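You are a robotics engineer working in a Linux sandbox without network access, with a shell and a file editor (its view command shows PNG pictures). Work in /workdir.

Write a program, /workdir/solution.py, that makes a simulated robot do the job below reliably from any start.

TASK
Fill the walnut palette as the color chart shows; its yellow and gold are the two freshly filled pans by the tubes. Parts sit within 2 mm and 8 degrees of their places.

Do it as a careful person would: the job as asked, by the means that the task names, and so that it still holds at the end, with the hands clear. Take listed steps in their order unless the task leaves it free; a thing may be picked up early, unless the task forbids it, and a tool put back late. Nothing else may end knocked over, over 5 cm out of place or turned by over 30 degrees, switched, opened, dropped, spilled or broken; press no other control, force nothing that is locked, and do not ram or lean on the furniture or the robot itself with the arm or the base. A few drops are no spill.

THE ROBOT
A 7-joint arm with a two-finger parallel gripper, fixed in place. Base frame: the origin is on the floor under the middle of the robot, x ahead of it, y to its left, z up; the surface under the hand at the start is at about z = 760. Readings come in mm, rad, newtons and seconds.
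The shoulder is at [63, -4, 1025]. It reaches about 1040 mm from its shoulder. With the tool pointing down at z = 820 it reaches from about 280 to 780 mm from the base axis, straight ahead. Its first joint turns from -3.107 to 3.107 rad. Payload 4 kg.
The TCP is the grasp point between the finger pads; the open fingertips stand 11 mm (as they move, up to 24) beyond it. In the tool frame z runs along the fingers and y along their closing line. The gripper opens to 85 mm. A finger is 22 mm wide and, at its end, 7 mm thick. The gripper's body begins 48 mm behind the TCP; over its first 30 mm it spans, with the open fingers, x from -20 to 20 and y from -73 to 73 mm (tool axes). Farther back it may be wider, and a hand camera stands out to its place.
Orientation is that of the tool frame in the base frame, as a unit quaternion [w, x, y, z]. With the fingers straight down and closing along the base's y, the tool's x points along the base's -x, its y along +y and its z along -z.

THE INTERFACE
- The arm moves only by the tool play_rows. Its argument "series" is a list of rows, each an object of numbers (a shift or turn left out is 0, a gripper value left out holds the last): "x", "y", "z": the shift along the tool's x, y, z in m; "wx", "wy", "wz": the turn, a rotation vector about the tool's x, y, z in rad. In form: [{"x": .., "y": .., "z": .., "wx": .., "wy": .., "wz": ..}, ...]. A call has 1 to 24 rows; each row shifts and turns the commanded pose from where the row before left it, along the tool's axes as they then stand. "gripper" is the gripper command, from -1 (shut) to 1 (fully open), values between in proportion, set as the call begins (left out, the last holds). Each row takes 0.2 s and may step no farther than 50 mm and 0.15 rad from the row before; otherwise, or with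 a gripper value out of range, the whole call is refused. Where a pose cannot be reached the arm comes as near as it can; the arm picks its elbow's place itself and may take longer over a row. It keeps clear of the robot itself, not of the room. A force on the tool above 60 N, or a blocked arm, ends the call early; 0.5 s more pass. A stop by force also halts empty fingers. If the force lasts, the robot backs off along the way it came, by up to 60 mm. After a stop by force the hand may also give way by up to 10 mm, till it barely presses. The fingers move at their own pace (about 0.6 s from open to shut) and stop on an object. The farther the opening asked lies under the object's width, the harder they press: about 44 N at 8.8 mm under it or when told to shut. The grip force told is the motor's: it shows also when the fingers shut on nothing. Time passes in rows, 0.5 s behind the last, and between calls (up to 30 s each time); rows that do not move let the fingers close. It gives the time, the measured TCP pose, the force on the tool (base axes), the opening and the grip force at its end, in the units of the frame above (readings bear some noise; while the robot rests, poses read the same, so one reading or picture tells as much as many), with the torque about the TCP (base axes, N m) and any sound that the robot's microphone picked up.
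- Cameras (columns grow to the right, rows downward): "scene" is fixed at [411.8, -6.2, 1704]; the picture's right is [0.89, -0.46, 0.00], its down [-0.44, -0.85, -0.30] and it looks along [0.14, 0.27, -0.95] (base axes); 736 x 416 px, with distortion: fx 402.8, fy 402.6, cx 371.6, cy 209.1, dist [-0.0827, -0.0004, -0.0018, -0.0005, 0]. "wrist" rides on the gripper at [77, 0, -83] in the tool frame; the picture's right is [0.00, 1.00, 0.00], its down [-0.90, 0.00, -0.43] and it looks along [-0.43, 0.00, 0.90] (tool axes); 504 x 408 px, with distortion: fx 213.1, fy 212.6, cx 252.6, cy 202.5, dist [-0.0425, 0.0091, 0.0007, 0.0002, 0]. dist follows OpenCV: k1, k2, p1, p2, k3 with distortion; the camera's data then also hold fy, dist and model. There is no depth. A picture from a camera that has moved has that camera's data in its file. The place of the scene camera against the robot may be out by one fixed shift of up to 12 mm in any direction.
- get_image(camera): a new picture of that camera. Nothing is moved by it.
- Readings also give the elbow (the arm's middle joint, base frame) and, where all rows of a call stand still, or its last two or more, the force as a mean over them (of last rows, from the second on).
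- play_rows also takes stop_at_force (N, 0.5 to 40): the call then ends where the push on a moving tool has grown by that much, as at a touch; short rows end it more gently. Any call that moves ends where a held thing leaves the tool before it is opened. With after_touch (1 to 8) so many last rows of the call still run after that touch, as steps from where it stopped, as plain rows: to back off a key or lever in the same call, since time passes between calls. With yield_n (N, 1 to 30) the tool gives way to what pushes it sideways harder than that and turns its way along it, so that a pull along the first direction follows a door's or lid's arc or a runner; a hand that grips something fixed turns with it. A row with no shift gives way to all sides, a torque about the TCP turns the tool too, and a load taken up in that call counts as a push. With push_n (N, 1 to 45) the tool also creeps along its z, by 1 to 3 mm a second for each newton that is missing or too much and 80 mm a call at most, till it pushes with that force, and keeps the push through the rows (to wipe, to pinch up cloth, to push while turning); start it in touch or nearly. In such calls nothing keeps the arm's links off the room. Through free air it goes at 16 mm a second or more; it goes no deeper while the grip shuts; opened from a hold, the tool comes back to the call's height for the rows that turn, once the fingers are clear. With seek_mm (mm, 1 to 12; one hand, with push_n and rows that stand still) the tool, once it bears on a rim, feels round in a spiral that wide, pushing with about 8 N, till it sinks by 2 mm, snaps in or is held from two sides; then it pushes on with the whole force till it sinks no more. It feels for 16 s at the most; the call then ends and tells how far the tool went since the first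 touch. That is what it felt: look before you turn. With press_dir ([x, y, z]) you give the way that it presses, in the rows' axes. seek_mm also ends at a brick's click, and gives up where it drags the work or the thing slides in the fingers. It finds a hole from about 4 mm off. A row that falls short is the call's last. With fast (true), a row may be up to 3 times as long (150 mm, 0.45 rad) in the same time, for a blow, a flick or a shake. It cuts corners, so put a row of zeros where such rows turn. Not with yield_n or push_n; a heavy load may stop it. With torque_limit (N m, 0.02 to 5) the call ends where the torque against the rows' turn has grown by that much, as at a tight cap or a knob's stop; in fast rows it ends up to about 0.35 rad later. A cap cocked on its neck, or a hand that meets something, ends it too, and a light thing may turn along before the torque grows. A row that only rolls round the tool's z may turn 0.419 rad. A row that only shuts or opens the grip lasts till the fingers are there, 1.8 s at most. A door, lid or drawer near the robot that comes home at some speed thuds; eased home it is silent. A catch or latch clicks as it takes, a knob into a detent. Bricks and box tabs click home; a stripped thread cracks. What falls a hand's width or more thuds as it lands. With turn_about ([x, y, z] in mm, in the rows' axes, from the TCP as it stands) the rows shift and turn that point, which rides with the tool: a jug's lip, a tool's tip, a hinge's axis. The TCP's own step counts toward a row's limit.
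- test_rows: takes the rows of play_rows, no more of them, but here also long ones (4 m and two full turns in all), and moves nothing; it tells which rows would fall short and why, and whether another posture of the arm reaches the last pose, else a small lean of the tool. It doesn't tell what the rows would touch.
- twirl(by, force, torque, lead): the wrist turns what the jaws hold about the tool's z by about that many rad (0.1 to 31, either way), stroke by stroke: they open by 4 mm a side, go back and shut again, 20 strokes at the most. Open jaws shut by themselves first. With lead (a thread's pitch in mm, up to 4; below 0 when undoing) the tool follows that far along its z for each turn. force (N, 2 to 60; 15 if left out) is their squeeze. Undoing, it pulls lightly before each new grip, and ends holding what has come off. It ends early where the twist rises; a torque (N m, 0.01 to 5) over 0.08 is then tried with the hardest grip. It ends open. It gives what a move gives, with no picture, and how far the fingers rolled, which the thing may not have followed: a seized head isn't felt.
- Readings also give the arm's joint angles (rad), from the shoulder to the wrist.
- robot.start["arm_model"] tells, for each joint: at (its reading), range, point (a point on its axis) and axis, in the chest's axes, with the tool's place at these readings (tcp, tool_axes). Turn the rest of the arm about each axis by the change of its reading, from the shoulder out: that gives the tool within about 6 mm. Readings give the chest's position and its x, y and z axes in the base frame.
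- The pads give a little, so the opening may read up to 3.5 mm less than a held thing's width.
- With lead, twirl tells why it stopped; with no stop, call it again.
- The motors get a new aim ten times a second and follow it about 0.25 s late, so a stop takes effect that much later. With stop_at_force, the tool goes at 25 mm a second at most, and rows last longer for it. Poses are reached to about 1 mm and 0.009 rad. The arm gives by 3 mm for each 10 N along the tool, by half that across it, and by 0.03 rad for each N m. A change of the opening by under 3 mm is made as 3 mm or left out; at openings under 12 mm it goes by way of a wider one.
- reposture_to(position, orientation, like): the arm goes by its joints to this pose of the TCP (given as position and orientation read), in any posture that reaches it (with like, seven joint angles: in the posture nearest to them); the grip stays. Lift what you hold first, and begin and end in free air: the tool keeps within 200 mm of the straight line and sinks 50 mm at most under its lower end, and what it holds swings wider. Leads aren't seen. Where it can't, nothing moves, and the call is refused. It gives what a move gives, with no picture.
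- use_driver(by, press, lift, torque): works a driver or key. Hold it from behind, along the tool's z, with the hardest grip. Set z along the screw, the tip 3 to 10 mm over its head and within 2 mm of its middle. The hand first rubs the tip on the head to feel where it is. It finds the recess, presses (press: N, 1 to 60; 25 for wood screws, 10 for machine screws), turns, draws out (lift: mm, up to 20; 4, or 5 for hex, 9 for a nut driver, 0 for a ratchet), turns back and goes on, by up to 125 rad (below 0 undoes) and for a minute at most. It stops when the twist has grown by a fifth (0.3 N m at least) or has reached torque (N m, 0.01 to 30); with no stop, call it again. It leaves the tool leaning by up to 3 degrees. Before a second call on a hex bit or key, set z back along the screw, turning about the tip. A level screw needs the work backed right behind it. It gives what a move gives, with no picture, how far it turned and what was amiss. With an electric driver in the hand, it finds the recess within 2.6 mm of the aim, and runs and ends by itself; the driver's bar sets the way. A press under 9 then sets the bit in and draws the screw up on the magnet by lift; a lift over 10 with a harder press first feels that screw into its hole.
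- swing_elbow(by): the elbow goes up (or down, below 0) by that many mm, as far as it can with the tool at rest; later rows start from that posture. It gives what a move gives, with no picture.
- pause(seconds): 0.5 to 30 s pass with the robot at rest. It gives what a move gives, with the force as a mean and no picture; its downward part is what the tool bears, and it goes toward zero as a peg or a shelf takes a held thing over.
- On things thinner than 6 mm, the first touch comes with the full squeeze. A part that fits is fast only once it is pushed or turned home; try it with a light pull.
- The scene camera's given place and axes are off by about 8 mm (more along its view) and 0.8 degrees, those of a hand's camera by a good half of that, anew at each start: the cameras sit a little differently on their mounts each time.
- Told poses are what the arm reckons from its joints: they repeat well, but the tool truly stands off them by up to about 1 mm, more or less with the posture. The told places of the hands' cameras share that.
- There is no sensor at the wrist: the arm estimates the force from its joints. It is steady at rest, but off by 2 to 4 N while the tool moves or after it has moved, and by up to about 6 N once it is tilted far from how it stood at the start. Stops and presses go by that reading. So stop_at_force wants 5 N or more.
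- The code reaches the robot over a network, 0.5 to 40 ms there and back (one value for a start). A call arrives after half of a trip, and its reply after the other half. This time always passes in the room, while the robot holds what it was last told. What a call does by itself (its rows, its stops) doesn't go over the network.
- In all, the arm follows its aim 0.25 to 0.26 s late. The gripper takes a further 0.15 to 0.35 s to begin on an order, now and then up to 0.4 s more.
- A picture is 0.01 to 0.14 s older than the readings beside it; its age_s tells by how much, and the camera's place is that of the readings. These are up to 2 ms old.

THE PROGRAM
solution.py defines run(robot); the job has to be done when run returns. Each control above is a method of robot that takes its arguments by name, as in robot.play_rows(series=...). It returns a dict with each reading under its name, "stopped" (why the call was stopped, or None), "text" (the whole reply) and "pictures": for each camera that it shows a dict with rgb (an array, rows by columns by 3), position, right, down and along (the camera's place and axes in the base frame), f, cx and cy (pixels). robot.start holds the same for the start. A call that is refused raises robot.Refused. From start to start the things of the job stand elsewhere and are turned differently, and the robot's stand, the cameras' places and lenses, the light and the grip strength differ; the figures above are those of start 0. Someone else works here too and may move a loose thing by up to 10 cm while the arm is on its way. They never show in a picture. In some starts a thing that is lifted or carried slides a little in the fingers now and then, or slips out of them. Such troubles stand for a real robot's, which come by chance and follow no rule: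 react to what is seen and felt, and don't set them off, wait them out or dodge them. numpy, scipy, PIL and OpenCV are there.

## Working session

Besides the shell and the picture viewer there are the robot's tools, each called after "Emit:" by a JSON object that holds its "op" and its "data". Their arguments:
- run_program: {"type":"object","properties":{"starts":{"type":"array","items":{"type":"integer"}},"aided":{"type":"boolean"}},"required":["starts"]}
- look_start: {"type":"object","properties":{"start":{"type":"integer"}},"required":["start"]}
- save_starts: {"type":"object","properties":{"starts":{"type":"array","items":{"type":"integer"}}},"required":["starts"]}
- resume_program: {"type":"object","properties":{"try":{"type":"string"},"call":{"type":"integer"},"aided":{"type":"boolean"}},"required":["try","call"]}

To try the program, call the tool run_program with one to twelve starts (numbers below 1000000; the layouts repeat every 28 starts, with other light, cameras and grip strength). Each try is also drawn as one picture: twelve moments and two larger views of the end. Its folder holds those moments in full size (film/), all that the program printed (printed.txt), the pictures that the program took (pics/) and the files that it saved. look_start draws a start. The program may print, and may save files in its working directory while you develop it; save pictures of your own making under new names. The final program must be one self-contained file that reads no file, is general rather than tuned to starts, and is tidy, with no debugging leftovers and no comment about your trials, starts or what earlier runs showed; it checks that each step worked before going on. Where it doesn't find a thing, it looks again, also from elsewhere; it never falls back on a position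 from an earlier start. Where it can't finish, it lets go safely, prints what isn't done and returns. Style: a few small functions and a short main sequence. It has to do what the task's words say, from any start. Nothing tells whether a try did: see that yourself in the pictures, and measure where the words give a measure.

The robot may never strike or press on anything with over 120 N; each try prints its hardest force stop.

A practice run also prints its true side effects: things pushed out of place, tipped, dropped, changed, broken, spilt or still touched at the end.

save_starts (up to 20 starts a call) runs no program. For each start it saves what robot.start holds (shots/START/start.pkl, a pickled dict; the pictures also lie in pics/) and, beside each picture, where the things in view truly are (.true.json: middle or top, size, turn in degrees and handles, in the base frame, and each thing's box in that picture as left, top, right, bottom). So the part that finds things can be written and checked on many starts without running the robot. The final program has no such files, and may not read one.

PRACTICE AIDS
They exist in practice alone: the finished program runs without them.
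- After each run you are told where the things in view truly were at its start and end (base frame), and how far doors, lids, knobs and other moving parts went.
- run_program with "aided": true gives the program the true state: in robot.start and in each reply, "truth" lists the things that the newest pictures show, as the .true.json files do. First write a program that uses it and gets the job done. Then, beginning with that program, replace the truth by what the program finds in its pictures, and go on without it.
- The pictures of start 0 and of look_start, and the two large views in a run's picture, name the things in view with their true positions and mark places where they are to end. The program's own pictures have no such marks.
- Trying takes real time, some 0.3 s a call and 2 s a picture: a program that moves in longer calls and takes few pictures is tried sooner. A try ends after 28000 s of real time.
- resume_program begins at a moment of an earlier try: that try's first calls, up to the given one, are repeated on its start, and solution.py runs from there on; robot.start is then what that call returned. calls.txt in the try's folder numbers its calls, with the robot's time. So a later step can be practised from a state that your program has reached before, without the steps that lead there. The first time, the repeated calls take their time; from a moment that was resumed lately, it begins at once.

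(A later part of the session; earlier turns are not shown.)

```bash
cd /workdir/dev; cat p4_job.py p5_main.py
```

```text
# ---------------------------------------------------------------- what is known of the desk

CARRY = 20.0                      # the fingertips travel this high above the palette
VIEW_OPENING, CLEARANCE = 58.0, 7.0
ROUNDS, ATTEMPTS = 3, 9
SPARE_PLACES = ((-185.0, -30.0), (185.0, -30.0))
SURVEY = ((-220, -85), (0, -85), (220, -85), (220, 35), (0, 35), (-220, 35),
          (-190, 160), (0, 160), (190, 160))


class Desk:
    """The palette's pose, the parts seated in it, the one held, and where the others were seen."""

    def __init__(self, arm, palette):
        self.arm = arm
        self.palette = palette
        self.filled = {}              # the frames of the seated parts, in the palette's frame
        self.hold = None
        self.handled = {}             # where the hand last had to do with a part
        self.sightings = []
        self.surveys = 0

    @property
    def mat(self):
        return self.palette[2, 3] - PALETTE_SIZE[2]

    def ground(self, view, pixel):
        """The height of what a pan that shows at this pixel stands on."""
        top = self.palette[2, 3] - RECESS_DEPTH / 2
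        point = apply(inverse(self.palette), view.on_plane(pixel, top + HALF[2])[0])
        return top if beyond(point, PALETTE_SIZE) < 0 else self.mat

    def carried(self, hand):
        """The hand at the height where it, and what it holds, pass over everything."""
        z = self.palette[2, 3] + CARRY
        if self.hold:
            part = PARTS[self.hold.shape]
            z += max(part.size[2] + part.grip[2] - 4, 0)
        return shifted(hand, (z - hand[2, 3]) * UP)

    def over(self, u, v, height, turn=0.0):
        """The hand that has the camera over this point of the palette's frame."""
        yaw = heading(self.palette) + np.pi / 2 + turn
        return camera_over(apply(self.palette, (u, v, height)), yaw)

    def follow_palette(self, view, least=0.55):
        covered = {self.hold.name: None} if self.hold else {}
        palette, share = fit_palette(view, self.palette, self.filled | covered, 1.5, (2.9, 1.5, 1))
        debug("follow", palette[:2, 3].round(1), np.degrees(heading(palette)).round(2), round(share, 2))
        if share < least:
            raise Trouble("the palette is not where it was")
        self.palette = palette

    def check_palette(self):
        try:
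            self.follow_palette(self.arm.look_from(self.over(0, 45, 170), FULL_OPENING), 0.75)
        except Trouble:
            self.palette = find_palette(self.arm, self.palette[2, 3], self.filled,
                                        near=self.palette[:3, 3])

    def loose_parts(self, view):
        """Sightings of parts, but for those that are known to be seated."""
        seats = [self.palette @ frame for frame in self.filled.values()]
        return [sighting for sighting in spot_parts(view, self.ground)
                if all(apart(sighting.frame, place) > 8 for place in seats)]

    def survey(self):
        """Looks over the whole work area, each time from somewhat other places."""
        spread, height, turn = ((1, 150, 0), (1.2, 185, 0.3), (1.1, 165, -0.3))[self.surveys % 3]
        self.surveys += 1
        self.sightings = []
        for u, v in SURVEY:
            view = self.arm.look_from(self.over(spread * u, v, height, turn), FULL_OPENING)
            self.sightings += self.loose_parts(view)
            if "brush" not in self.filled and v < 100:
                self.sightings += spot_brush(view, self.palette @ pose((spread * u, v, -5)))
        if "brush" not in self.filled:
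            view = self.arm.look_from(self.over(0, 10, 280, turn))
            self.sightings += spot_brush(view, shifted(self.palette, -5 * UP))

    def likeliest(self, name, sightings=None):
        """The best sighting of a part, or of a fallen pan near where it was handled."""
        def doubt(sighting):
            if sighting.name == name:
                return sighting.doubt
            if sighting.name in FALLEN and sighting.name.pan == PARTS[name].size:
                away = apart(sighting.frame, self.handled[name]) if name in self.handled else np.inf
                return sighting.doubt + away / 40 if away < 100 else np.inf
            return np.inf

        best = min(self.sightings if sightings is None else sightings, key=doubt, default=None)
        return best if best is not None and doubt(best) < np.inf else None

    def forget(self, sighting):
        """Drops a sighting and those like it."""
        self.sightings = [other for other in self.sightings if other.name != sighting.name
                          or apart(other.frame, sighting.frame) > 15]

    def note(self, name, frame):
        """Remembers where the hand has left a part."""
        self.handled[name] = frame
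        self.sightings = [Sighting(name, frame, 0.0)] + [
            other for other in self.sightings if other.name != name and other.name not in FALLEN]


def facing_outward(frame, name):
    """The yaw along the part's x that twists the wrist least."""
    return azimuth(frame[:3, 3]) if name == "dish" else row_yaw(frame)


def sight(desk, name):
    """Goes to look straight down on a part; returns that view and its sighting there."""
    surveys = desk.surveys
    for _ in range(8):
        while desk.likeliest(name) is None and desk.surveys < surveys + 2:
            desk.check_palette()
            desk.survey()
        guess = desk.likeliest(name)
        if guess is None:
            break
        desk.forget(guess)
        above = apply(guess.frame, (PARTS[name].grip[0], 0, 0))
        above[2] = desk.palette[2, 3] + 130
        view = desk.arm.look_from(camera_over(above, facing_outward(guess.frame, name))
                                  @ pose((25, 0, 0)), VIEW_OPENING)
        sighting = guess if name == "brush" else desk.likeliest(name, desk.loose_parts(view))
        debug("sight", name, sighting and (sighting.name, round(sighting.doubt, 1), (sighting.frame[:2, 3] - guess.frame[:2, 3]).round()))
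        if sighting is not None:
            if apart(sighting.frame, guess.frame) < 25:
                return view, sighting
            desk.sightings.append(sighting._replace(doubt=0.0))
    raise Lost("it is not to be seen")


def levelled(desk, shape, frame):
    """A frame that is nearly level is made so, and put on the mat or desk if it is near them."""
    size = PARTS[shape].size
    if tilt(frame) * max(size) > 0.55 * MAT_THICKNESS and shape not in FALLEN:
        return frame
    x, y, z = frame[:3, 3]
    for ground in (desk.mat, desk.mat - MAT_THICKNESS):
        if abs(ground + size[2] - z) < 2:
            z = ground + size[2]
    return pose((x, y, z), heading(frame) * UP)


def locate(desk, name):
    """Measures a part from above and from where the hand stands over it.

    Returns the view from above, the shape as which the part lies, and its frame.
    """
    above, (shape, guess, _) = sight(desk, name)
    over = hand_pose(apply(guess, PARTS[name].grip), facing_outward(guess, name))
    aslant = desk.arm.look_from(desk.carried(over))
    frame = levelled(desk, shape, measure([above, aslant], shape, guess))
    if shape in FALLEN:
        frame = paint_toward_x(aslant, name, shape, frame)
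    return above, shape, frame


# ---------------------------------------------------------------- gripping

# frame is the part's frame, turned so that the fingers close along its y: in the base
# frame for a Grip, in the hand's for a Hold. A square grip lets the part go into its
# place, or a fallen pan be tipped over, as it is held.
Grip = namedtuple("Grip", "shape hand frame turn width square cost")
Hold = namedtuple("Hold", "name shape frame turn width")

FINGERS_DOWN = pose(turn=(np.pi, 0, 0))
MOST_TWIST = 2.9
TIPPING, HEAD_START = 0.96, 0.42  # the hand's lean as it tips a pan, and as it takes one face down


def clutter(desk, view, shape, frame, points):
    """How surely another thing stands at each of these points near a part."""
    part = PARTS[shape]
    local, in_palette = apply(inverse(frame), points), apply(inverse(desk.palette), points)
    on_palette = beyond(in_palette, PALETTE_SIZE) < 0
    found = 1.0 * (on_palette & (in_palette[..., 2] < -3))
    if shape != "brush":
        def white_at(places):
            return np.median(whiteness(view.sample(view.pixels(apply(frame, places)))))

        rim = part.outline.points - part.outline.normals * (shape not in POCKETS)
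        white = max(white_at(rim), 1.8 * white_at(circle((0, 0), 45, 60).points))
        tops = np.concatenate([points[..., :2], np.full_like(points[..., 2:], frame[2, 3])], -1)
        colors = view.sample(view.pixels(tops))
        others = np.clip((whiteness(colors) / white - 0.7) / 0.15, 0, 1)
        others += 0.3 * brownness(colors) * (beyond(in_palette, PALETTE_SIZE) > 5)
        own = (np.linalg.norm(local[..., :2], axis=-1) - DISH[0] / 2 if shape == "dish"
               else beyond(local, part.size))
        found += others * (own > 2)
        brush = desk.likeliest("brush")
        if brush is not None and "brush" not in desk.filled:
            found += beyond(apply(inverse(brush.frame), points), (BRUSH[0], 22)) < 0
    return found


def finger_room(width):
    """Points of the hand's frame that the fingertips need free, with a margin."""
    across = width / 2 + np.arange(0.5, CLEARANCE / 2 + FINGER_THICKNESS + 2)
    along = np.arange(-FINGER_WIDTH / 2 - 1.5, FINGER_WIDTH / 2 + 2)
    x, y = np.meshgrid(along, np.r_[-across, across])
    return np.stack([x, y, 0 * x], -1)


def seating_turn(name):
    """A pan or the dish goes in with the camera toward the palette's middle."""
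    return np.pi * (PARTS[name].seat[0, 3] > -10)


def roomy_shifts(desk, name):
    """The shifts of the fingers on a pan that keep them clear of the pans seated beside it."""
    x, y = PARTS[name].seat[:2, 3]
    beside = [pocket for other, pocket in POCKETS.items()
              if other in desk.filled and pocket.centre[1] == y]
    gaps = {shift: min([3.0] + [abs(pocket.centre[0] - x - shift * np.cos(seating_turn(name)))
                                - (pocket.size[0] + FINGER_WIDTH) / 2 for pocket in beside])
            for shift in (0, -2, 2, -4, 4)}
    return [shift for shift, gap in gaps.items() if gap > max(gaps.values()) - 0.5]


def gripping_hand(shape, frame, turn, shift):
    """The hand for a grip so turned and shifted; it follows the part's tilt across the fingers."""
    turned = frame @ pose(PARTS[shape].grip) @ pose(turn=turn * UP)
    tips = apply(turned, (shift, 0, 0))
    roll = np.clip(np.arcsin(turned[2, 1]), -0.4, 0.4)
    pitch = HEAD_START * (shape in FALLEN and shape.posture == "face" and turn == 0)
    yaw = wrap(np.arctan2(-turned[0, 1], turned[1, 1]) - azimuth(tips))
    yaw = azimuth(tips) + np.clip(yaw, -MOST_TWIST, MOST_TWIST)
    return within_reach(pose(tips, yaw * UP) @ pose(turn=(roll, pitch, 0)) @ FINGERS_DOWN)


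def grips(desk, view, shape, frame):
    """The ways to grip a part, each with what speaks against it."""
    steps = {"brush": 2, "dish": 16}.get(shape, 4)
    for turn in np.arange(steps) * 2 * np.pi / steps:
        crosswise = steps == 4 and abs(np.sin(turn)) > 0.5
        turned, width = frame @ pose(turn=turn * UP), PARTS[shape].size[0 if crosswise else 1]
        for shift in (0, -2, 2, -4, 4, -7, 7) if steps == 4 else (0,):
            hand = gripping_hand(shape, frame, turn, shift)
            if shape in FALLEN:
                square = (turn, shift) == (0, 4)
            else:
                square = (not crosswise and max(tilt(hand), tilt(frame)) < np.radians(2.5)
                          and shift in roomy_shifts(desk, shape))
            blocked = clutter(desk, view, shape, frame, apply(hand, finger_room(width))).sum()
            cost = (blocked + 12 * (not square) + 150 * turned[2, 1] ** 2 + abs(shift)
                    + 2 * twist(hand) + 100 * (twist(hand) > 2.6 and shape not in FALLEN))
            yield Grip(shape, hand, turned, turn, width, square, cost)


def choose_grip(desk, view, shape, frame, failed):
    """The best grip, shunning those that are like the ones that failed."""
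    def cost(grip):
        likes = [max(1 - apart(grip.hand, hand) / 16, 0) for hand in failed
                 if abs(grip.hand[:3, 1] @ hand[:3, 1]) > 0.95]
        return grip.cost + 20 * sum(likes)

    grip = min(grips(desk, view, shape, frame), key=cost)
    debug("grip", shape, round(grip.turn, 1), apply(inverse(grip.frame), grip.hand[:3, 3]).round(1), grip.square, round(grip.cost), round(np.degrees(tilt(grip.hand))))
    return grip


def holding(arm, width):
    return width - 4 < arm.opening < width + 3


def pick(desk, name, grip):
    """Grips a part where it lies and lifts it."""
    arm = desk.arm
    depth = -PARTS[grip.shape].grip[2] + FINGER_WIDTH / 2 * np.sin(tilt(grip.hand))
    arm.move(desk.carried(grip.hand @ pose(-(depth + 9) * UP)), opening=grip.width + CLEARANCE)
    arm.move(grip.hand @ pose(-(depth + 9) * UP), step=10)
    arm.move(grip.hand @ pose(-(depth + 3.5) * UP), step=4)
    desk.note(name, grip.frame @ pose(turn=-grip.turn * UP))
    short = arm.feel(grip.hand)
    if short > 2.5:
        debug("touched", short)
        raise Trouble("the fingers met something on their way down")
    if short > 0.8:
        arm.move(arm.hand @ pose(-0.8 * UP))
    arm.set_opening(max(grip.width - 10, 0))
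    held = inverse(arm.hand) @ grip.frame
    debug("held", held[:3, 3].round(1), round(arm.opening, 1))
    if not holding(arm, grip.width):
        raise Trouble("the fingers did not close on it")
    desk.hold = Hold(name, grip.shape, shifted(held, (0, -held[1, 3], 0)), grip.turn, grip.width)
    arm.move(desk.carried(arm.hand), step=12)


def let_go(desk):
    """Eases the fingers open and lifts them clear."""
    arm, hold = desk.arm, desk.hold
    if hold:
        part = arm.hand @ hold.frame @ pose(turn=-hold.turn * UP)
        desk.note(hold.name, pose(part[:3, 3], heading(part) * UP))
    desk.hold, opening = None, arm.opening
    for wider in (3.2, CLEARANCE):
        arm.set_opening(min(opening + wider, FULL_OPENING))
    arm.move(desk.carried(arm.hand), step=10, exact=False)


# ---------------------------------------------------------------- putting down

def spare_place(desk, lean):
    """The middle of the roomiest patch of bare mat at the nearer end of the palette."""
    for u, v in sorted(SPARE_PLACES, key=lambda place: apart(
            desk.palette @ pose((*place, 0)), desk.arm.hand)):
        upright = desk.over(u, v + 20, 132)
        tips = np.maximum(upright[:3, 3], desk.carried(upright)[:3, 3])
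        desk.arm.move(hand_pose(tips, heading(upright), lean), step=20, exact=False)
        middle = desk.palette @ pose((u, v, -10))
        grid = np.arange(-70.0, 71)
        rgb, seen = desk.arm.look().top_view(middle, grid, grid)
        rgb = cv2.GaussianBlur(rgb, (0, 0), 1)
        plain = np.ptp(rgb, axis=-1) < 0.3 * rgb.max(axis=-1)
        step = cv2.morphologyEx(whiteness(rgb), cv2.MORPH_GRADIENT, np.ones((5, 5)))
        bare = np.pad(seen & plain & (step < 0.3 * whiteness(rgb)), 1)
        room = cv2.distanceTransform(np.uint8(bare), cv2.DIST_L2, 5)[1:-1, 1:-1]
        row, column = np.unravel_index(room.argmax(), room.shape)
        debug("spare", room.max(), u + grid[column], v + grid[row])
        if room.max() > 25:
            break
    return np.r_[apply(middle, (grid[column], grid[row], 0))[:2], desk.mat]


def tipping_hand(place, yaw):
    """The hand leant far over, camera up, as near to this yaw as leaves the arm room."""
    def merit(turn):
        wrist = apply(hands[turn], (0, 0, -WRIST))
        return min(np.linalg.norm(wrist - SHOULDER), 360) - 10 * abs(turn)

    hands = {turn: hand_pose(place, yaw + turn) @ pose(turn=(0, TIPPING, 0))
             for turn in np.radians(np.arange(-90, 91, 15))}
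    return hands[max(hands, key=merit)]


def set_down(desk, tip=False):
    """Lays the held part on a bare patch of the mat, level or tipped over, to be gripped anew."""
    arm, hold, size = desk.arm, desk.hold, PARTS[desk.hold.shape].size
    yaw = heading(desk.palette) + np.pi / 2
    lean = turn_between((hand_pose((0, 0, 0), yaw) @ hold.frame)[:3, 2], UP)
    lean *= 0 if tip else min(1, 0.3 / (np.linalg.norm(lean) + 1e-9))
    place = spare_place(desk, lean)
    hand = tipping_hand(place, yaw) if tip else hand_pose(place, yaw, lean)
    corners = np.array([(x, y, -1) for x in (-0.5, 0.5) for y in (-0.5, 0.5)]) * size
    if hold.width != size[1]:
        corners = corners[:, (1, 0, 2)]
    hand = shifted(hand, (desk.mat - 1 - apply(hand @ hold.frame, corners)[:, 2].min()) * UP)
    arm.move(desk.carried(hand), shifted(hand, 10 * UP), step=15)
    short = arm.feel(hand)
    debug("down", round(short, 1), arm.hand[:3, 3].round(1), np.round(arm.reading["joint angles"], 1))
    let_go(desk)


def seating_hand(desk):
    """The hand that has the held part in its place."""
    hold = desk.hold
    turn = hold.turn if hold.name == "brush" else seating_turn(hold.name)
    return desk.palette @ PARTS[hold.name].seat @ pose(turn=turn * UP) @ inverse(hold.frame)


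def insert(desk):
    """Lowers the held part into its place."""
    arm = desk.arm
    for _ in range(2):
        arm.move(desk.carried(seating_hand(desk)), step=15 if desk.hold.name in WET else 35)
        view = arm.look()
        desk.follow_palette(view)
        debug_drift(view, desk.hold)
        home = seating_hand(desk)
        for height in (12, 7.5):
            arm.move(shifted(home, height * UP), step=5)
        goal = shifted(home, max(desk.palette[2, 3] - home[2, 3], -1) * UP)
        short = arm.feel(goal)
        debug("insert", desk.hold.name, (goal[:3, 3] - arm.hand[:3, 3]).round(1), round(arm.hand[2, 3] - home[2, 3], 1), np.round(arm.reading["wrist_force"]))
        if min(short, arm.hand[2, 3] - home[2, 3]) < 1.5:
            return
        arm.move(desk.carried(goal), step=8)
    raise Trouble("it does not go into its place")


def in_place(desk, name, frame):
    """Whether a part with this frame lies in its place."""
    off = inverse(desk.palette @ PARTS[name].seat) @ frame
    turn = {"dish": 0, "brush": wrap(heading(off))}.get(name, wrap(heading(off), np.pi))
    return (abs(off[:3, 3]) < (2, 2, 2.5)).all() and max(abs(turn), tilt(off)) < np.radians(7)


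def seen_seated(desk, view, name):
    """Whether the view shows a part in its place; if so, it is put down as filled."""
    frame, misses = fit_part([view], name, desk.palette @ PARTS[name].seat,
                             (2, 2, 0.7, 1e-4, 1e-4, 0.05), (3, 1.5, 1.5 * PARTS[name].sharp))
    debug("seated", name, (inverse(desk.palette @ PARTS[name].seat) @ frame)[:3, 3].round(1), round(agreement(misses, 1), 2), len(misses))
    if agreement(misses, 1) < 0.8 or not in_place(desk, name, frame):
        return False
    desk.filled[name] = inverse(desk.palette) @ frame
    return True


# ---------------------------------------------------------------- the job

def attempt(desk, name, failed):
    """Moves a part once: into its place if it can be gripped squarely, else onto the mat."""
    view, shape, frame = locate(desk, name)
    if shape == name and in_place(desk, name, frame):
        desk.filled[name] = PARTS[name].seat
        return
    grip = choose_grip(desk, view, shape, frame, failed)
    failed.append(grip.hand)
    pick(desk, name, grip)
    failed.pop()
    if shape != name or not grip.square:
        set_down(desk, tip=grip.square)
        return
    insert(desk)
    let_go(desk)
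    desk.note(name, desk.palette @ PARTS[name].seat)
    view = desk.arm.look_from(desk.carried(desk.arm.hand), FULL_OPENING)
    desk.follow_palette(view)
    seen_seated(desk, view, name)


def free_hand(desk):
    """Puts down what the hand still holds, and lifts it clear."""
    arm = desk.arm
    arm.play([{"x": 0.0}] * 2)
    if desk.hold and holding(arm, desk.hold.width):
        arm.move(desk.carried(arm.hand), step=12, exact=False)
        set_down(desk)
    else:
        let_go(desk)


def fill(desk, name):
    """Works on one part till it is seen in its place, or the attempts are used up."""
    failed = []
    for _ in range(ATTEMPTS):
        try:
            attempt(desk, name, failed)
        except Lost as trouble:
            print(f"{name}: {trouble}")
            return
        except Trouble as trouble:
            print(f"{name}: {trouble}")
            debug("TROUBLE", name, trouble)
            recover(desk)
        if name in desk.filled:
            return


def recover(desk):
    """Frees the hand, also if the part slips on the way, and makes sure of the palette's place."""
    try:
        free_hand(desk)
    except Trouble:
        free_hand(desk)
    desk.check_palette()


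def next_part(desk, names):
    """Half pans first, beginning with those on the spare places; then all in the chart's order.

    So no whole pan has to go between two others, where the fingers barely fit.
    """
    def urgency(name):
        sighting = desk.likeliest(name)
        if PARTS[name].size != HALF or sighting is None:
            return np.inf
        return min(apart(sighting.frame, desk.palette @ pose((*place, 0))) for place in SPARE_PLACES)
    return min(names, key=urgency)


def fill_all(desk):
    names = [name for name in JOB if name not in desk.filled]
    while names:
        name = next_part(desk, names)
        names.remove(name)
        fill(desk, name)


def inspect(desk):
    """Looks along the palette and strikes off the parts that are not seen in their places."""
    desk.check_palette()
    unchecked = list(desk.filled)
    for u in (-110, -45, 20, 85):
        view = desk.arm.look_from(desk.over(u, 50, 130), FULL_OPENING)
        desk.follow_palette(view, 0)
        unchecked = [name for name in unchecked
                     if abs(u - PARTS[name].seat[0, 3]) > 66 or not seen_seated(desk, view, name)]
    for name in unchecked:
        del desk.filled[name]
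        desk.note(name, desk.palette @ PARTS[name].seat)


def prepare(arm):
    """Finds the palette and fits the camera's place to it, anew if the views disagree."""
    arm.take_posture()
    z = NOMINAL_DESK + MAT_THICKNESS + PALETTE_SIZE[2]
    for _ in range(3):
        try:
            return Desk(arm, calibrate(arm, find_palette(arm, z, {})))
        except Trouble as trouble:
            print(f"palette: {trouble}")
    raise Lost("the palette's place is not known")


def work(desk):
    """Fills and inspects the palette, in further rounds if something is amiss."""
    desk.survey()
    for _ in range(ROUNDS):
        fill_all(desk)
        inspect(desk)
        if len(desk.filled) == len(JOB):
            return


def withdraw(arm, desk):
    """Lays down what is still held and raises the open hand."""
    try:
        if desk and desk.hold:
            free_hand(desk)
        arm.move(shifted(arm.hand, 60 * UP), exact=False)
        arm.move(shifted(arm.hand, 60 * UP), opening=FULL_OPENING, exact=False)
    except (Trouble, arm.robot.Refused) as trouble:
        print(f"The hand is not clear: {trouble}")


def run(robot):
    arm, desk = Arm(robot), None
    try:
        desk = prepare(arm)
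        work(desk)
    except (Trouble, robot.Refused) as trouble:
        print(f"Stopped: {trouble}")
    withdraw(arm, desk)
    missing = [name for name in JOB if not desk or name not in desk.filled]
    print(f"Not done: {', '.join(missing)}" if missing else "The palette is filled.")
```

```bash
cd /workdir/dev; cat dbg.py t_job.py lib.py build.sh; cat /tmp/s11.py /tmp/c1.py /tmp/d1.py /tmp/d2.py; ls /workdir/runs | tr '\n' ' '
```

```text
# ---- development only
import pickle, time
LOG=[];TAG=[''];TAP=[None];LAST={}
def debug(*a):
    open("debug.txt","a").write(f"[{TAP[0].n} p{len(LOG)-1}] "+" ".join(map(str,a)).replace('np.float64','')+"\n")
def debug_color(f,c): pass
def debug_drift(view, hold):
    guess = view.hand @ hold.frame
    frame, misses = fit_part([view], hold.name, guess, (3, 0.01, 0.01, 1e-4, 1e-4, 1e-4), (3, 1.5))
    LOG[-1]['hold']=(hold.name,hold.frame)
    tr=[t for t in LOG[-1]['truth'] or [] if tkey(t['name'])==hold.name]
    debug("drift", hold.name, round(apply(inverse(guess), frame[:3, 3])[0], 2), round(agreement(misses,1),2), len(misses),
          'true',[(apply(inverse(guess),t['centre'])+(0,0,5)).round(1).tolist()+[t['tilt']] for t in tr])
def tkey(n): return 'yellow' if 'aryl' in n else 'gold' if 'quin' in n else n.split()[0]
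class Tap:
    def __init__(s,r): s._r=r; s.start=r.start; s.Refused=r.Refused; s.last=r.start; s.n=0; TAP[0]=s; s.pos={}; s.calls=[]
    def __getattr__(s,k):
        f=getattr(s._r,k)
        def g(**kw):
            out=f(**kw); s.n+=1
            if k=='get_image':
                LOG.append(dict(n=s.n,pic=dict(out['pictures'][kw['camera']]),truth=out.get('truth'),opening=s.last['gripper_width'],joints=s.last['joint angles'],tag=TAG[0]))
            elif 'position' in out:
                s.last=out
                s.calls.append((s.n,out['position'],out['orientation'],out['gripper_width'],out['gripper_force'],out['wrist_force'],out['stopped'],out.get('truth')))
                if out['stopped'] and 'as much as was asked' not in out['stopped']: debug('  !!',k,out['stopped'][:200])
                if 'sound' in out['text'] or 'thud' in out['text']: debug('  SOUND',out['text'][-200:])
            for t in out.get('truth') or []:
                p=np.array(t['centre']); q=s.pos.get(t['name'])
                if q is not None and np.linalg.norm(p-q[0])>2.5 and np.linalg.norm(p-np.array(s.last['position'])+25*UP)>20 and not q[1]:
                    debug('  MOVED',t['name'],q[0],p,t['tilt'])
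                s.pos[t['name']]=(p,np.linalg.norm(p-np.array(s.last['position'])+25*UP)<20)
            return out
        return g
def dump(**kw): pickle.dump(dict(log=LOG,calls=TAP[0].calls,**kw),open('log.pkl','wb'))
def report(desk): debug('palette',desk.palette[:3,3].round(1),np.degrees(heading(desk.palette)))
_run, _work = run, work
KEEP = {}
def work(desk):
    KEEP['desk'] = desk
    _work(desk)
def run(robot):
    robot = Tap(robot)
    try:
        _run(robot)
    finally:
        desk = KEEP.get('desk')
        dump(mount=desk and desk.arm.mount, palette=desk and desk.palette)
import glob,pickle,sys,os,time
for f in sorted(glob.glob('/workdir/dev/p[0-9]_*.py')): exec(compile(open(f).read(),f,'exec'))
def debug(*a): pass
np.set_printoptions(suppress=True,linewidth=200,precision=2)
def load(run):
    d=pickle.load(open(f'/workdir/runs/{run}/log.pkl','rb'))
    for l in d['log']: l['view']=View(l['pic'],d['mount'],l['opening'])
    return d
def save(n,im): cv2.imwrite(n,np.ascontiguousarray(np.clip(im,0,255).astype(np.uint8)[...,::-1]))
def tile(ims,n):
    ims=list(ims)+[np.zeros_like(ims[0])]*(-len(ims)%n)
    return np.vstack([np.hstack(ims[i:i+n]) for i in range(0,len(ims),n)])
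COL=[]
def debug_color(f,c): COL.append((f[:3,3],c))
def recal(d):
    vs=[l['view'] for l in d['log'] if l['tag']=='cal']
    d['mount'],d['palette']=fit_mount(vs,d['mount'],d['palette'])
    for l in d['log']: l['view']=View(l['pic'],d['mount'],l['opening'])
    return d
cd /workdir/dev; cat p[0-9]_*.py dbg.py t_job.py > ../solution.py; python3 -m pyflakes ../solution.py 2>/dev/null | head; python3 -c "import ast;ast.parse(open('../solution.py').read())"
exec(open('/workdir/dev/lib.py').read())
d=load(sys.argv[1])
ii=[int(a) for a in sys.argv[2:]]
save('/tmp/a.png',tile([d['log'][i]['view'].rgb for i in ii],3))
import pickle,sys,numpy as np
np.set_printoptions(suppress=True,linewidth=200,precision=1)
d=pickle.load(open(f'/workdir/runs/{sys.argv[1]}/log.pkl','rb'))
a,b=int(sys.argv[2]),int(sys.argv[3]); keys=sys.argv[4:]
for n,p,q,w,f,F,st,tr in d['calls']:
    if a<=n<=b:
        print(n,np.array(p)-[0,0,23.7],round(w,1),round(f,1),np.array(F),(st or '')[:40],[(t['name'][:6],t['centre'],t.get('tilt'),t.get('turn')) for t in tr or [] if any(k in t['name'] for k in keys)])
exec(open('/workdir/dev/lib.py').read())
cv2.setNumThreads(0)
from multiprocessing import Pool
def job(run):
    d=load(run); desk=Desk(None,d['palette']); out=[]
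    i0=next(i for i,l in enumerate(d['log']) if i>=6 and l['opening']>80 and d['log'][i-1]['n']<l['n']-4)
    tr={}
    for i in range(i0,i0+9):
        l=d['log'][i]
        for t in l['truth'] or []: tr[t['name']]=t
        out+=[(i,s.name if isinstance(s.name,str) else 'F'+s.name.posture+str(s.name.pan[0]),s.frame,s.doubt) for s in spot_parts(l['view'],desk.ground)]
    return run,d['palette'],tr,out,i0
if __name__=='__main__':
    runs=[r.split('/')[-2] for r in sorted(glob.glob('/workdir/runs/01[47]*/log.pkl'))]
    with Pool(2) as p: R=p.map(job,runs)
    pickle.dump(R,open('/tmp/d1.pkl','wb'))
exec(open('/workdir/dev/lib.py').read())
def tkey(n): return 'yellow' if 'aryl' in n else 'gold' if 'quin' in n else n.split()[0]
R=pickle.load(open('/tmp/d1.pkl','rb'))
for run,pal,tr,out,i0 in R:
    T={tkey(k):np.array(t['centre']) for k,t in tr.items() if 'pan' in k or 'dish' in k}
    line=[]
    for name in list(POCKETS)+['dish']:
        S=[s for s in out if s[1]==name]
        if name not in T: 
            line.append(f'{name}?');continue
        good=[s[3] for s in S if np.linalg.norm(s[2][:2,3]-T[name][:2])<20]; bad=[s for s in S if np.linalg.norm(s[2][:2,3]-T[name][:2])>=20]
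        g=min(good,default=9)
        if g>3.5 or (bad and min(b[3] for b in bad)<g+2): line.append(f"{name}: true {np.round(sorted(good),1)} false "+' '.join(f"{b[3]:.1f}@{apply(inverse(pal),b[2][:3,3])[:2].round()}" for b in sorted(bad,key=lambda b:b[3])[:3]))
    F=[s for s in out if s[1][0]=='F']
    print(run,i0,'; '.join(line),'| empties',sum(s[1]=='empty' for s in out),'| fallen',[(s[1],round(s[3],1),apply(inverse(pal),s[2][:3,3])[:2].round().tolist()) for s in {tuple((s[2][:2,3]/10).round()):s for s in F}.values()])
002_start1 004_start0 005_start0 006_start0 007_start0 008_start1 008_start4 009_start10 009_start15 009_start16 009_start18 009_start2 009_start22 009_start23 009_start27 009_start3 009_start7 010_start11 010_start12 010_start13 010_start14 010_start5 010_start6 010_start8 010_start9 011_start0 011_start13 011_start6 012_start13 013_start13 014_start0 014_start13 014_start17 014_start19 014_start20 014_start21 014_start24 014_start25 014_start26 014_start29 015_start25 016_start19 016_start20 016_start26 017_start0 017_start25 017_start28 017_start30 017_start31 017_start32 017_start33 017_start34 017_start35 017_start36 017_start37 017_start38 018_start0 018_start30 018_start34 018_start35 018_start36 018_start38 019_start0 019_start25 019_start30 019_start34 019_start35 019_start36 019_start38 019_start63 020_start35 021_start35 022_start0 022_start30 022_start34 022_start35 022_start36 022_start38 022_start63 022_start91 
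```

View /workdir/start0/pics/000_scene.png

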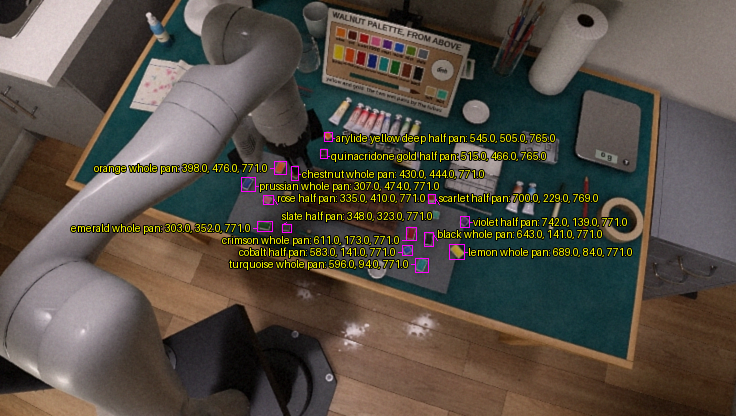

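```bash
cd /workdir/runs; tail -n 75 017_start30/debug.txt | cut -c1-160; cat 017_start30/printed.txt
```

```text
[515 p109] seated turquoise [-0.3  0.1  0.2] 1.0 36
[515 p109] seated emerald [-0.5  0.1  0.1] 1.0 36
[515 p109] seated brush [-0.  -0.7  0.3] 1.0 19
[517 p110] follow [518.7 167.5] -44.74 0.85
[517 p110] seated rose [0.6 0.8 2.5] 1.0 24
[517 p110] seated buff [-0.2 -0.2  0.1] 1.0 7
[517 p110] seated olive [-0.1  0.8  2.1] 1.0 24
[517 p110] seated slate [-0.1  0.6  2.4] 1.0 24
[517 p110] seated chestnut [0.2 0.3 0.8] 1.0 36
[517 p110] seated black [ 0.3 -0.  -0.2] 1.0 36
[519 p111] follow [518.7 167.1] -44.78 0.85
[519 p111] seated mint [-0.2  1.2  1.1] 1.0 24
[519 p111] seated dish [0.5 0.4 0.7] 1.0 40
[521 p112] sight yellow ('yellow', (2.2), array([ 0., -0.]))
[523 p113] measure yellow [473.6 265.3 788.1] 3.1 1.0 48
[525 p114] sight rose ('rose', (2.2), array([1., 0.]))
[527 p115] measure rose [521.1 219.3 788.1] 1.0 1.0 48
[529 p116] follow [518.3 167.4] -44.77 0.92
[531 p117] follow [519. 167.] -44.68 0.89
[531 p117] seated scarlet [-1.2  0.6  1.6] 1.0 24
[531 p117] seated gold [-1.2  0.2  1.8] 1.0 24
[531 p117] seated lemon [-0.8  0.6  0.9] 1.0 36
[531 p117] seated orange [0.2 0.9 0.2] 1.0 36
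[531 p117] seated crimson [-0.5  0.  -0.2] 1.0 36
[531 p117] seated yellow [-0.9  0.   2.6] 1.0 24
[533 p118] follow [518.5 166.9] -44.76 0.82
[533 p118] seated violet [-1.   0.4  1.8] 1.0 24
[533 p118] seated cobalt [-0.9  0.8  1.6] 1.0 24
[533 p118] seated prussian [ 0.3  0.3 -0.1] 1.0 36
[533 p118] seated turquoise [-0.3  0.2 -0.1] 1.0 36
[533 p118] seated emerald [-0.6  0.4  0.1] 1.0 36
[533 p118] seated brush [-0.  -0.4  0.3] 1.0 19
[533 p118] seated yellow [ 0.2 -0.1  1.9] 1.0 24
[533 p118] seated rose [-0.6  1.   2.9] 1.0 24
[535 p119] follow [518.6 167.1] -44.76 0.83
[535 p119] seated buff [ 0.  -0.2  0.1] 1.0 7
[535 p119] seated olive [-0.2  1.1  3. ] 1.0 24
[535 p119] seated slate [-0.1  0.8  2.6] 1.0 24
[535 p119] seated chestnut [0.2 0.4 1. ] 1.0 36
[535 p119] seated black [ 0.3  0.1 -0. ] 1.0 36
[535 p119] seated rose [0.5 0.9 2.7] 1.0 24
[537 p120] follow [518.8 166.9] -44.89 0.8
[537 p120] seated mint [-0.2  1.5  1.2] 1.0 24
[537 p120] seated olive [0.4 1.  1.6] 1.0 24
[537 p120] seated slate [0.8 0.7 2.4] 1.0 24
[537 p120] seated dish [0.5 0.6 0.7] 1.0 40
[539 p121] sight rose ('rose', (2.2), array([1., 1.]))
[541 p122] measure rose [521.  219.2 788. ] 2.0 0.96 48
[543 p123] follow [518.6 167.1] -44.77 0.88
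[545 p124] follow [519.1 166.8] -44.72 0.87
[545 p124] seated scarlet [-1.3  0.7  1.6] 1.0 24
[545 p124] seated gold [-1.3  0.1  2. ] 1.0 24
[545 p124] seated lemon [-0.8  0.5  0.8] 1.0 36
[545 p124] seated orange [0.2 0.9 0.1] 1.0 36
[545 p124] seated crimson [-0.6  0.1 -0.1] 1.0 36
[545 p124] seated yellow [-1.   0.1  3. ] 1.0 24
[547 p125] follow [518.7 166.7] -44.76 0.9
[547 p125] seated violet [-1.1  0.3  1.8] 1.0 24
[547 p125] seated cobalt [-1.   0.9  1.7] 1.0 24
[547 p125] seated prussian [0.2 0.3 0.2] 1.0 36
[547 p125] seated turquoise [-0.3  0.1  0.2] 1.0 36
[547 p125] seated emerald [-0.7  0.3  0.3] 1.0 36
[547 p125] seated brush [ 0.  -0.6  0.3] 1.0 19
[547 p125] seated yellow [ 0.4 -0.   2.9] 1.0 24
[547 p125] seated rose [-0.7  1.   2.7] 1.0 24
[549 p126] follow [518.4 167.4] -44.75 0.82
[549 p126] seated buff [-0.3  0.2  0.2] 1.0 9
[549 p126] seated olive [-0.1  0.9  2.2] 1.0 24
[549 p126] seated slate [-0.   0.7  1.8] 1.0 24
[549 p126] seated chestnut [0.3 0.  0. ] 1.0 36
[549 p126] seated black [ 0.3  0.1 -0.4] 1.0 36
[549 p126] seated rose [0.7 1.  2.5] 1.0 24
[551 p127] follow [518.2 167.4] -44.84 0.87
[551 p127] seated mint [-0.2  1.8  1. ] 1.0 24
[551 p127] seated dish [0.6 0.6 0.2] 1.0 40
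Not done: yellow
```

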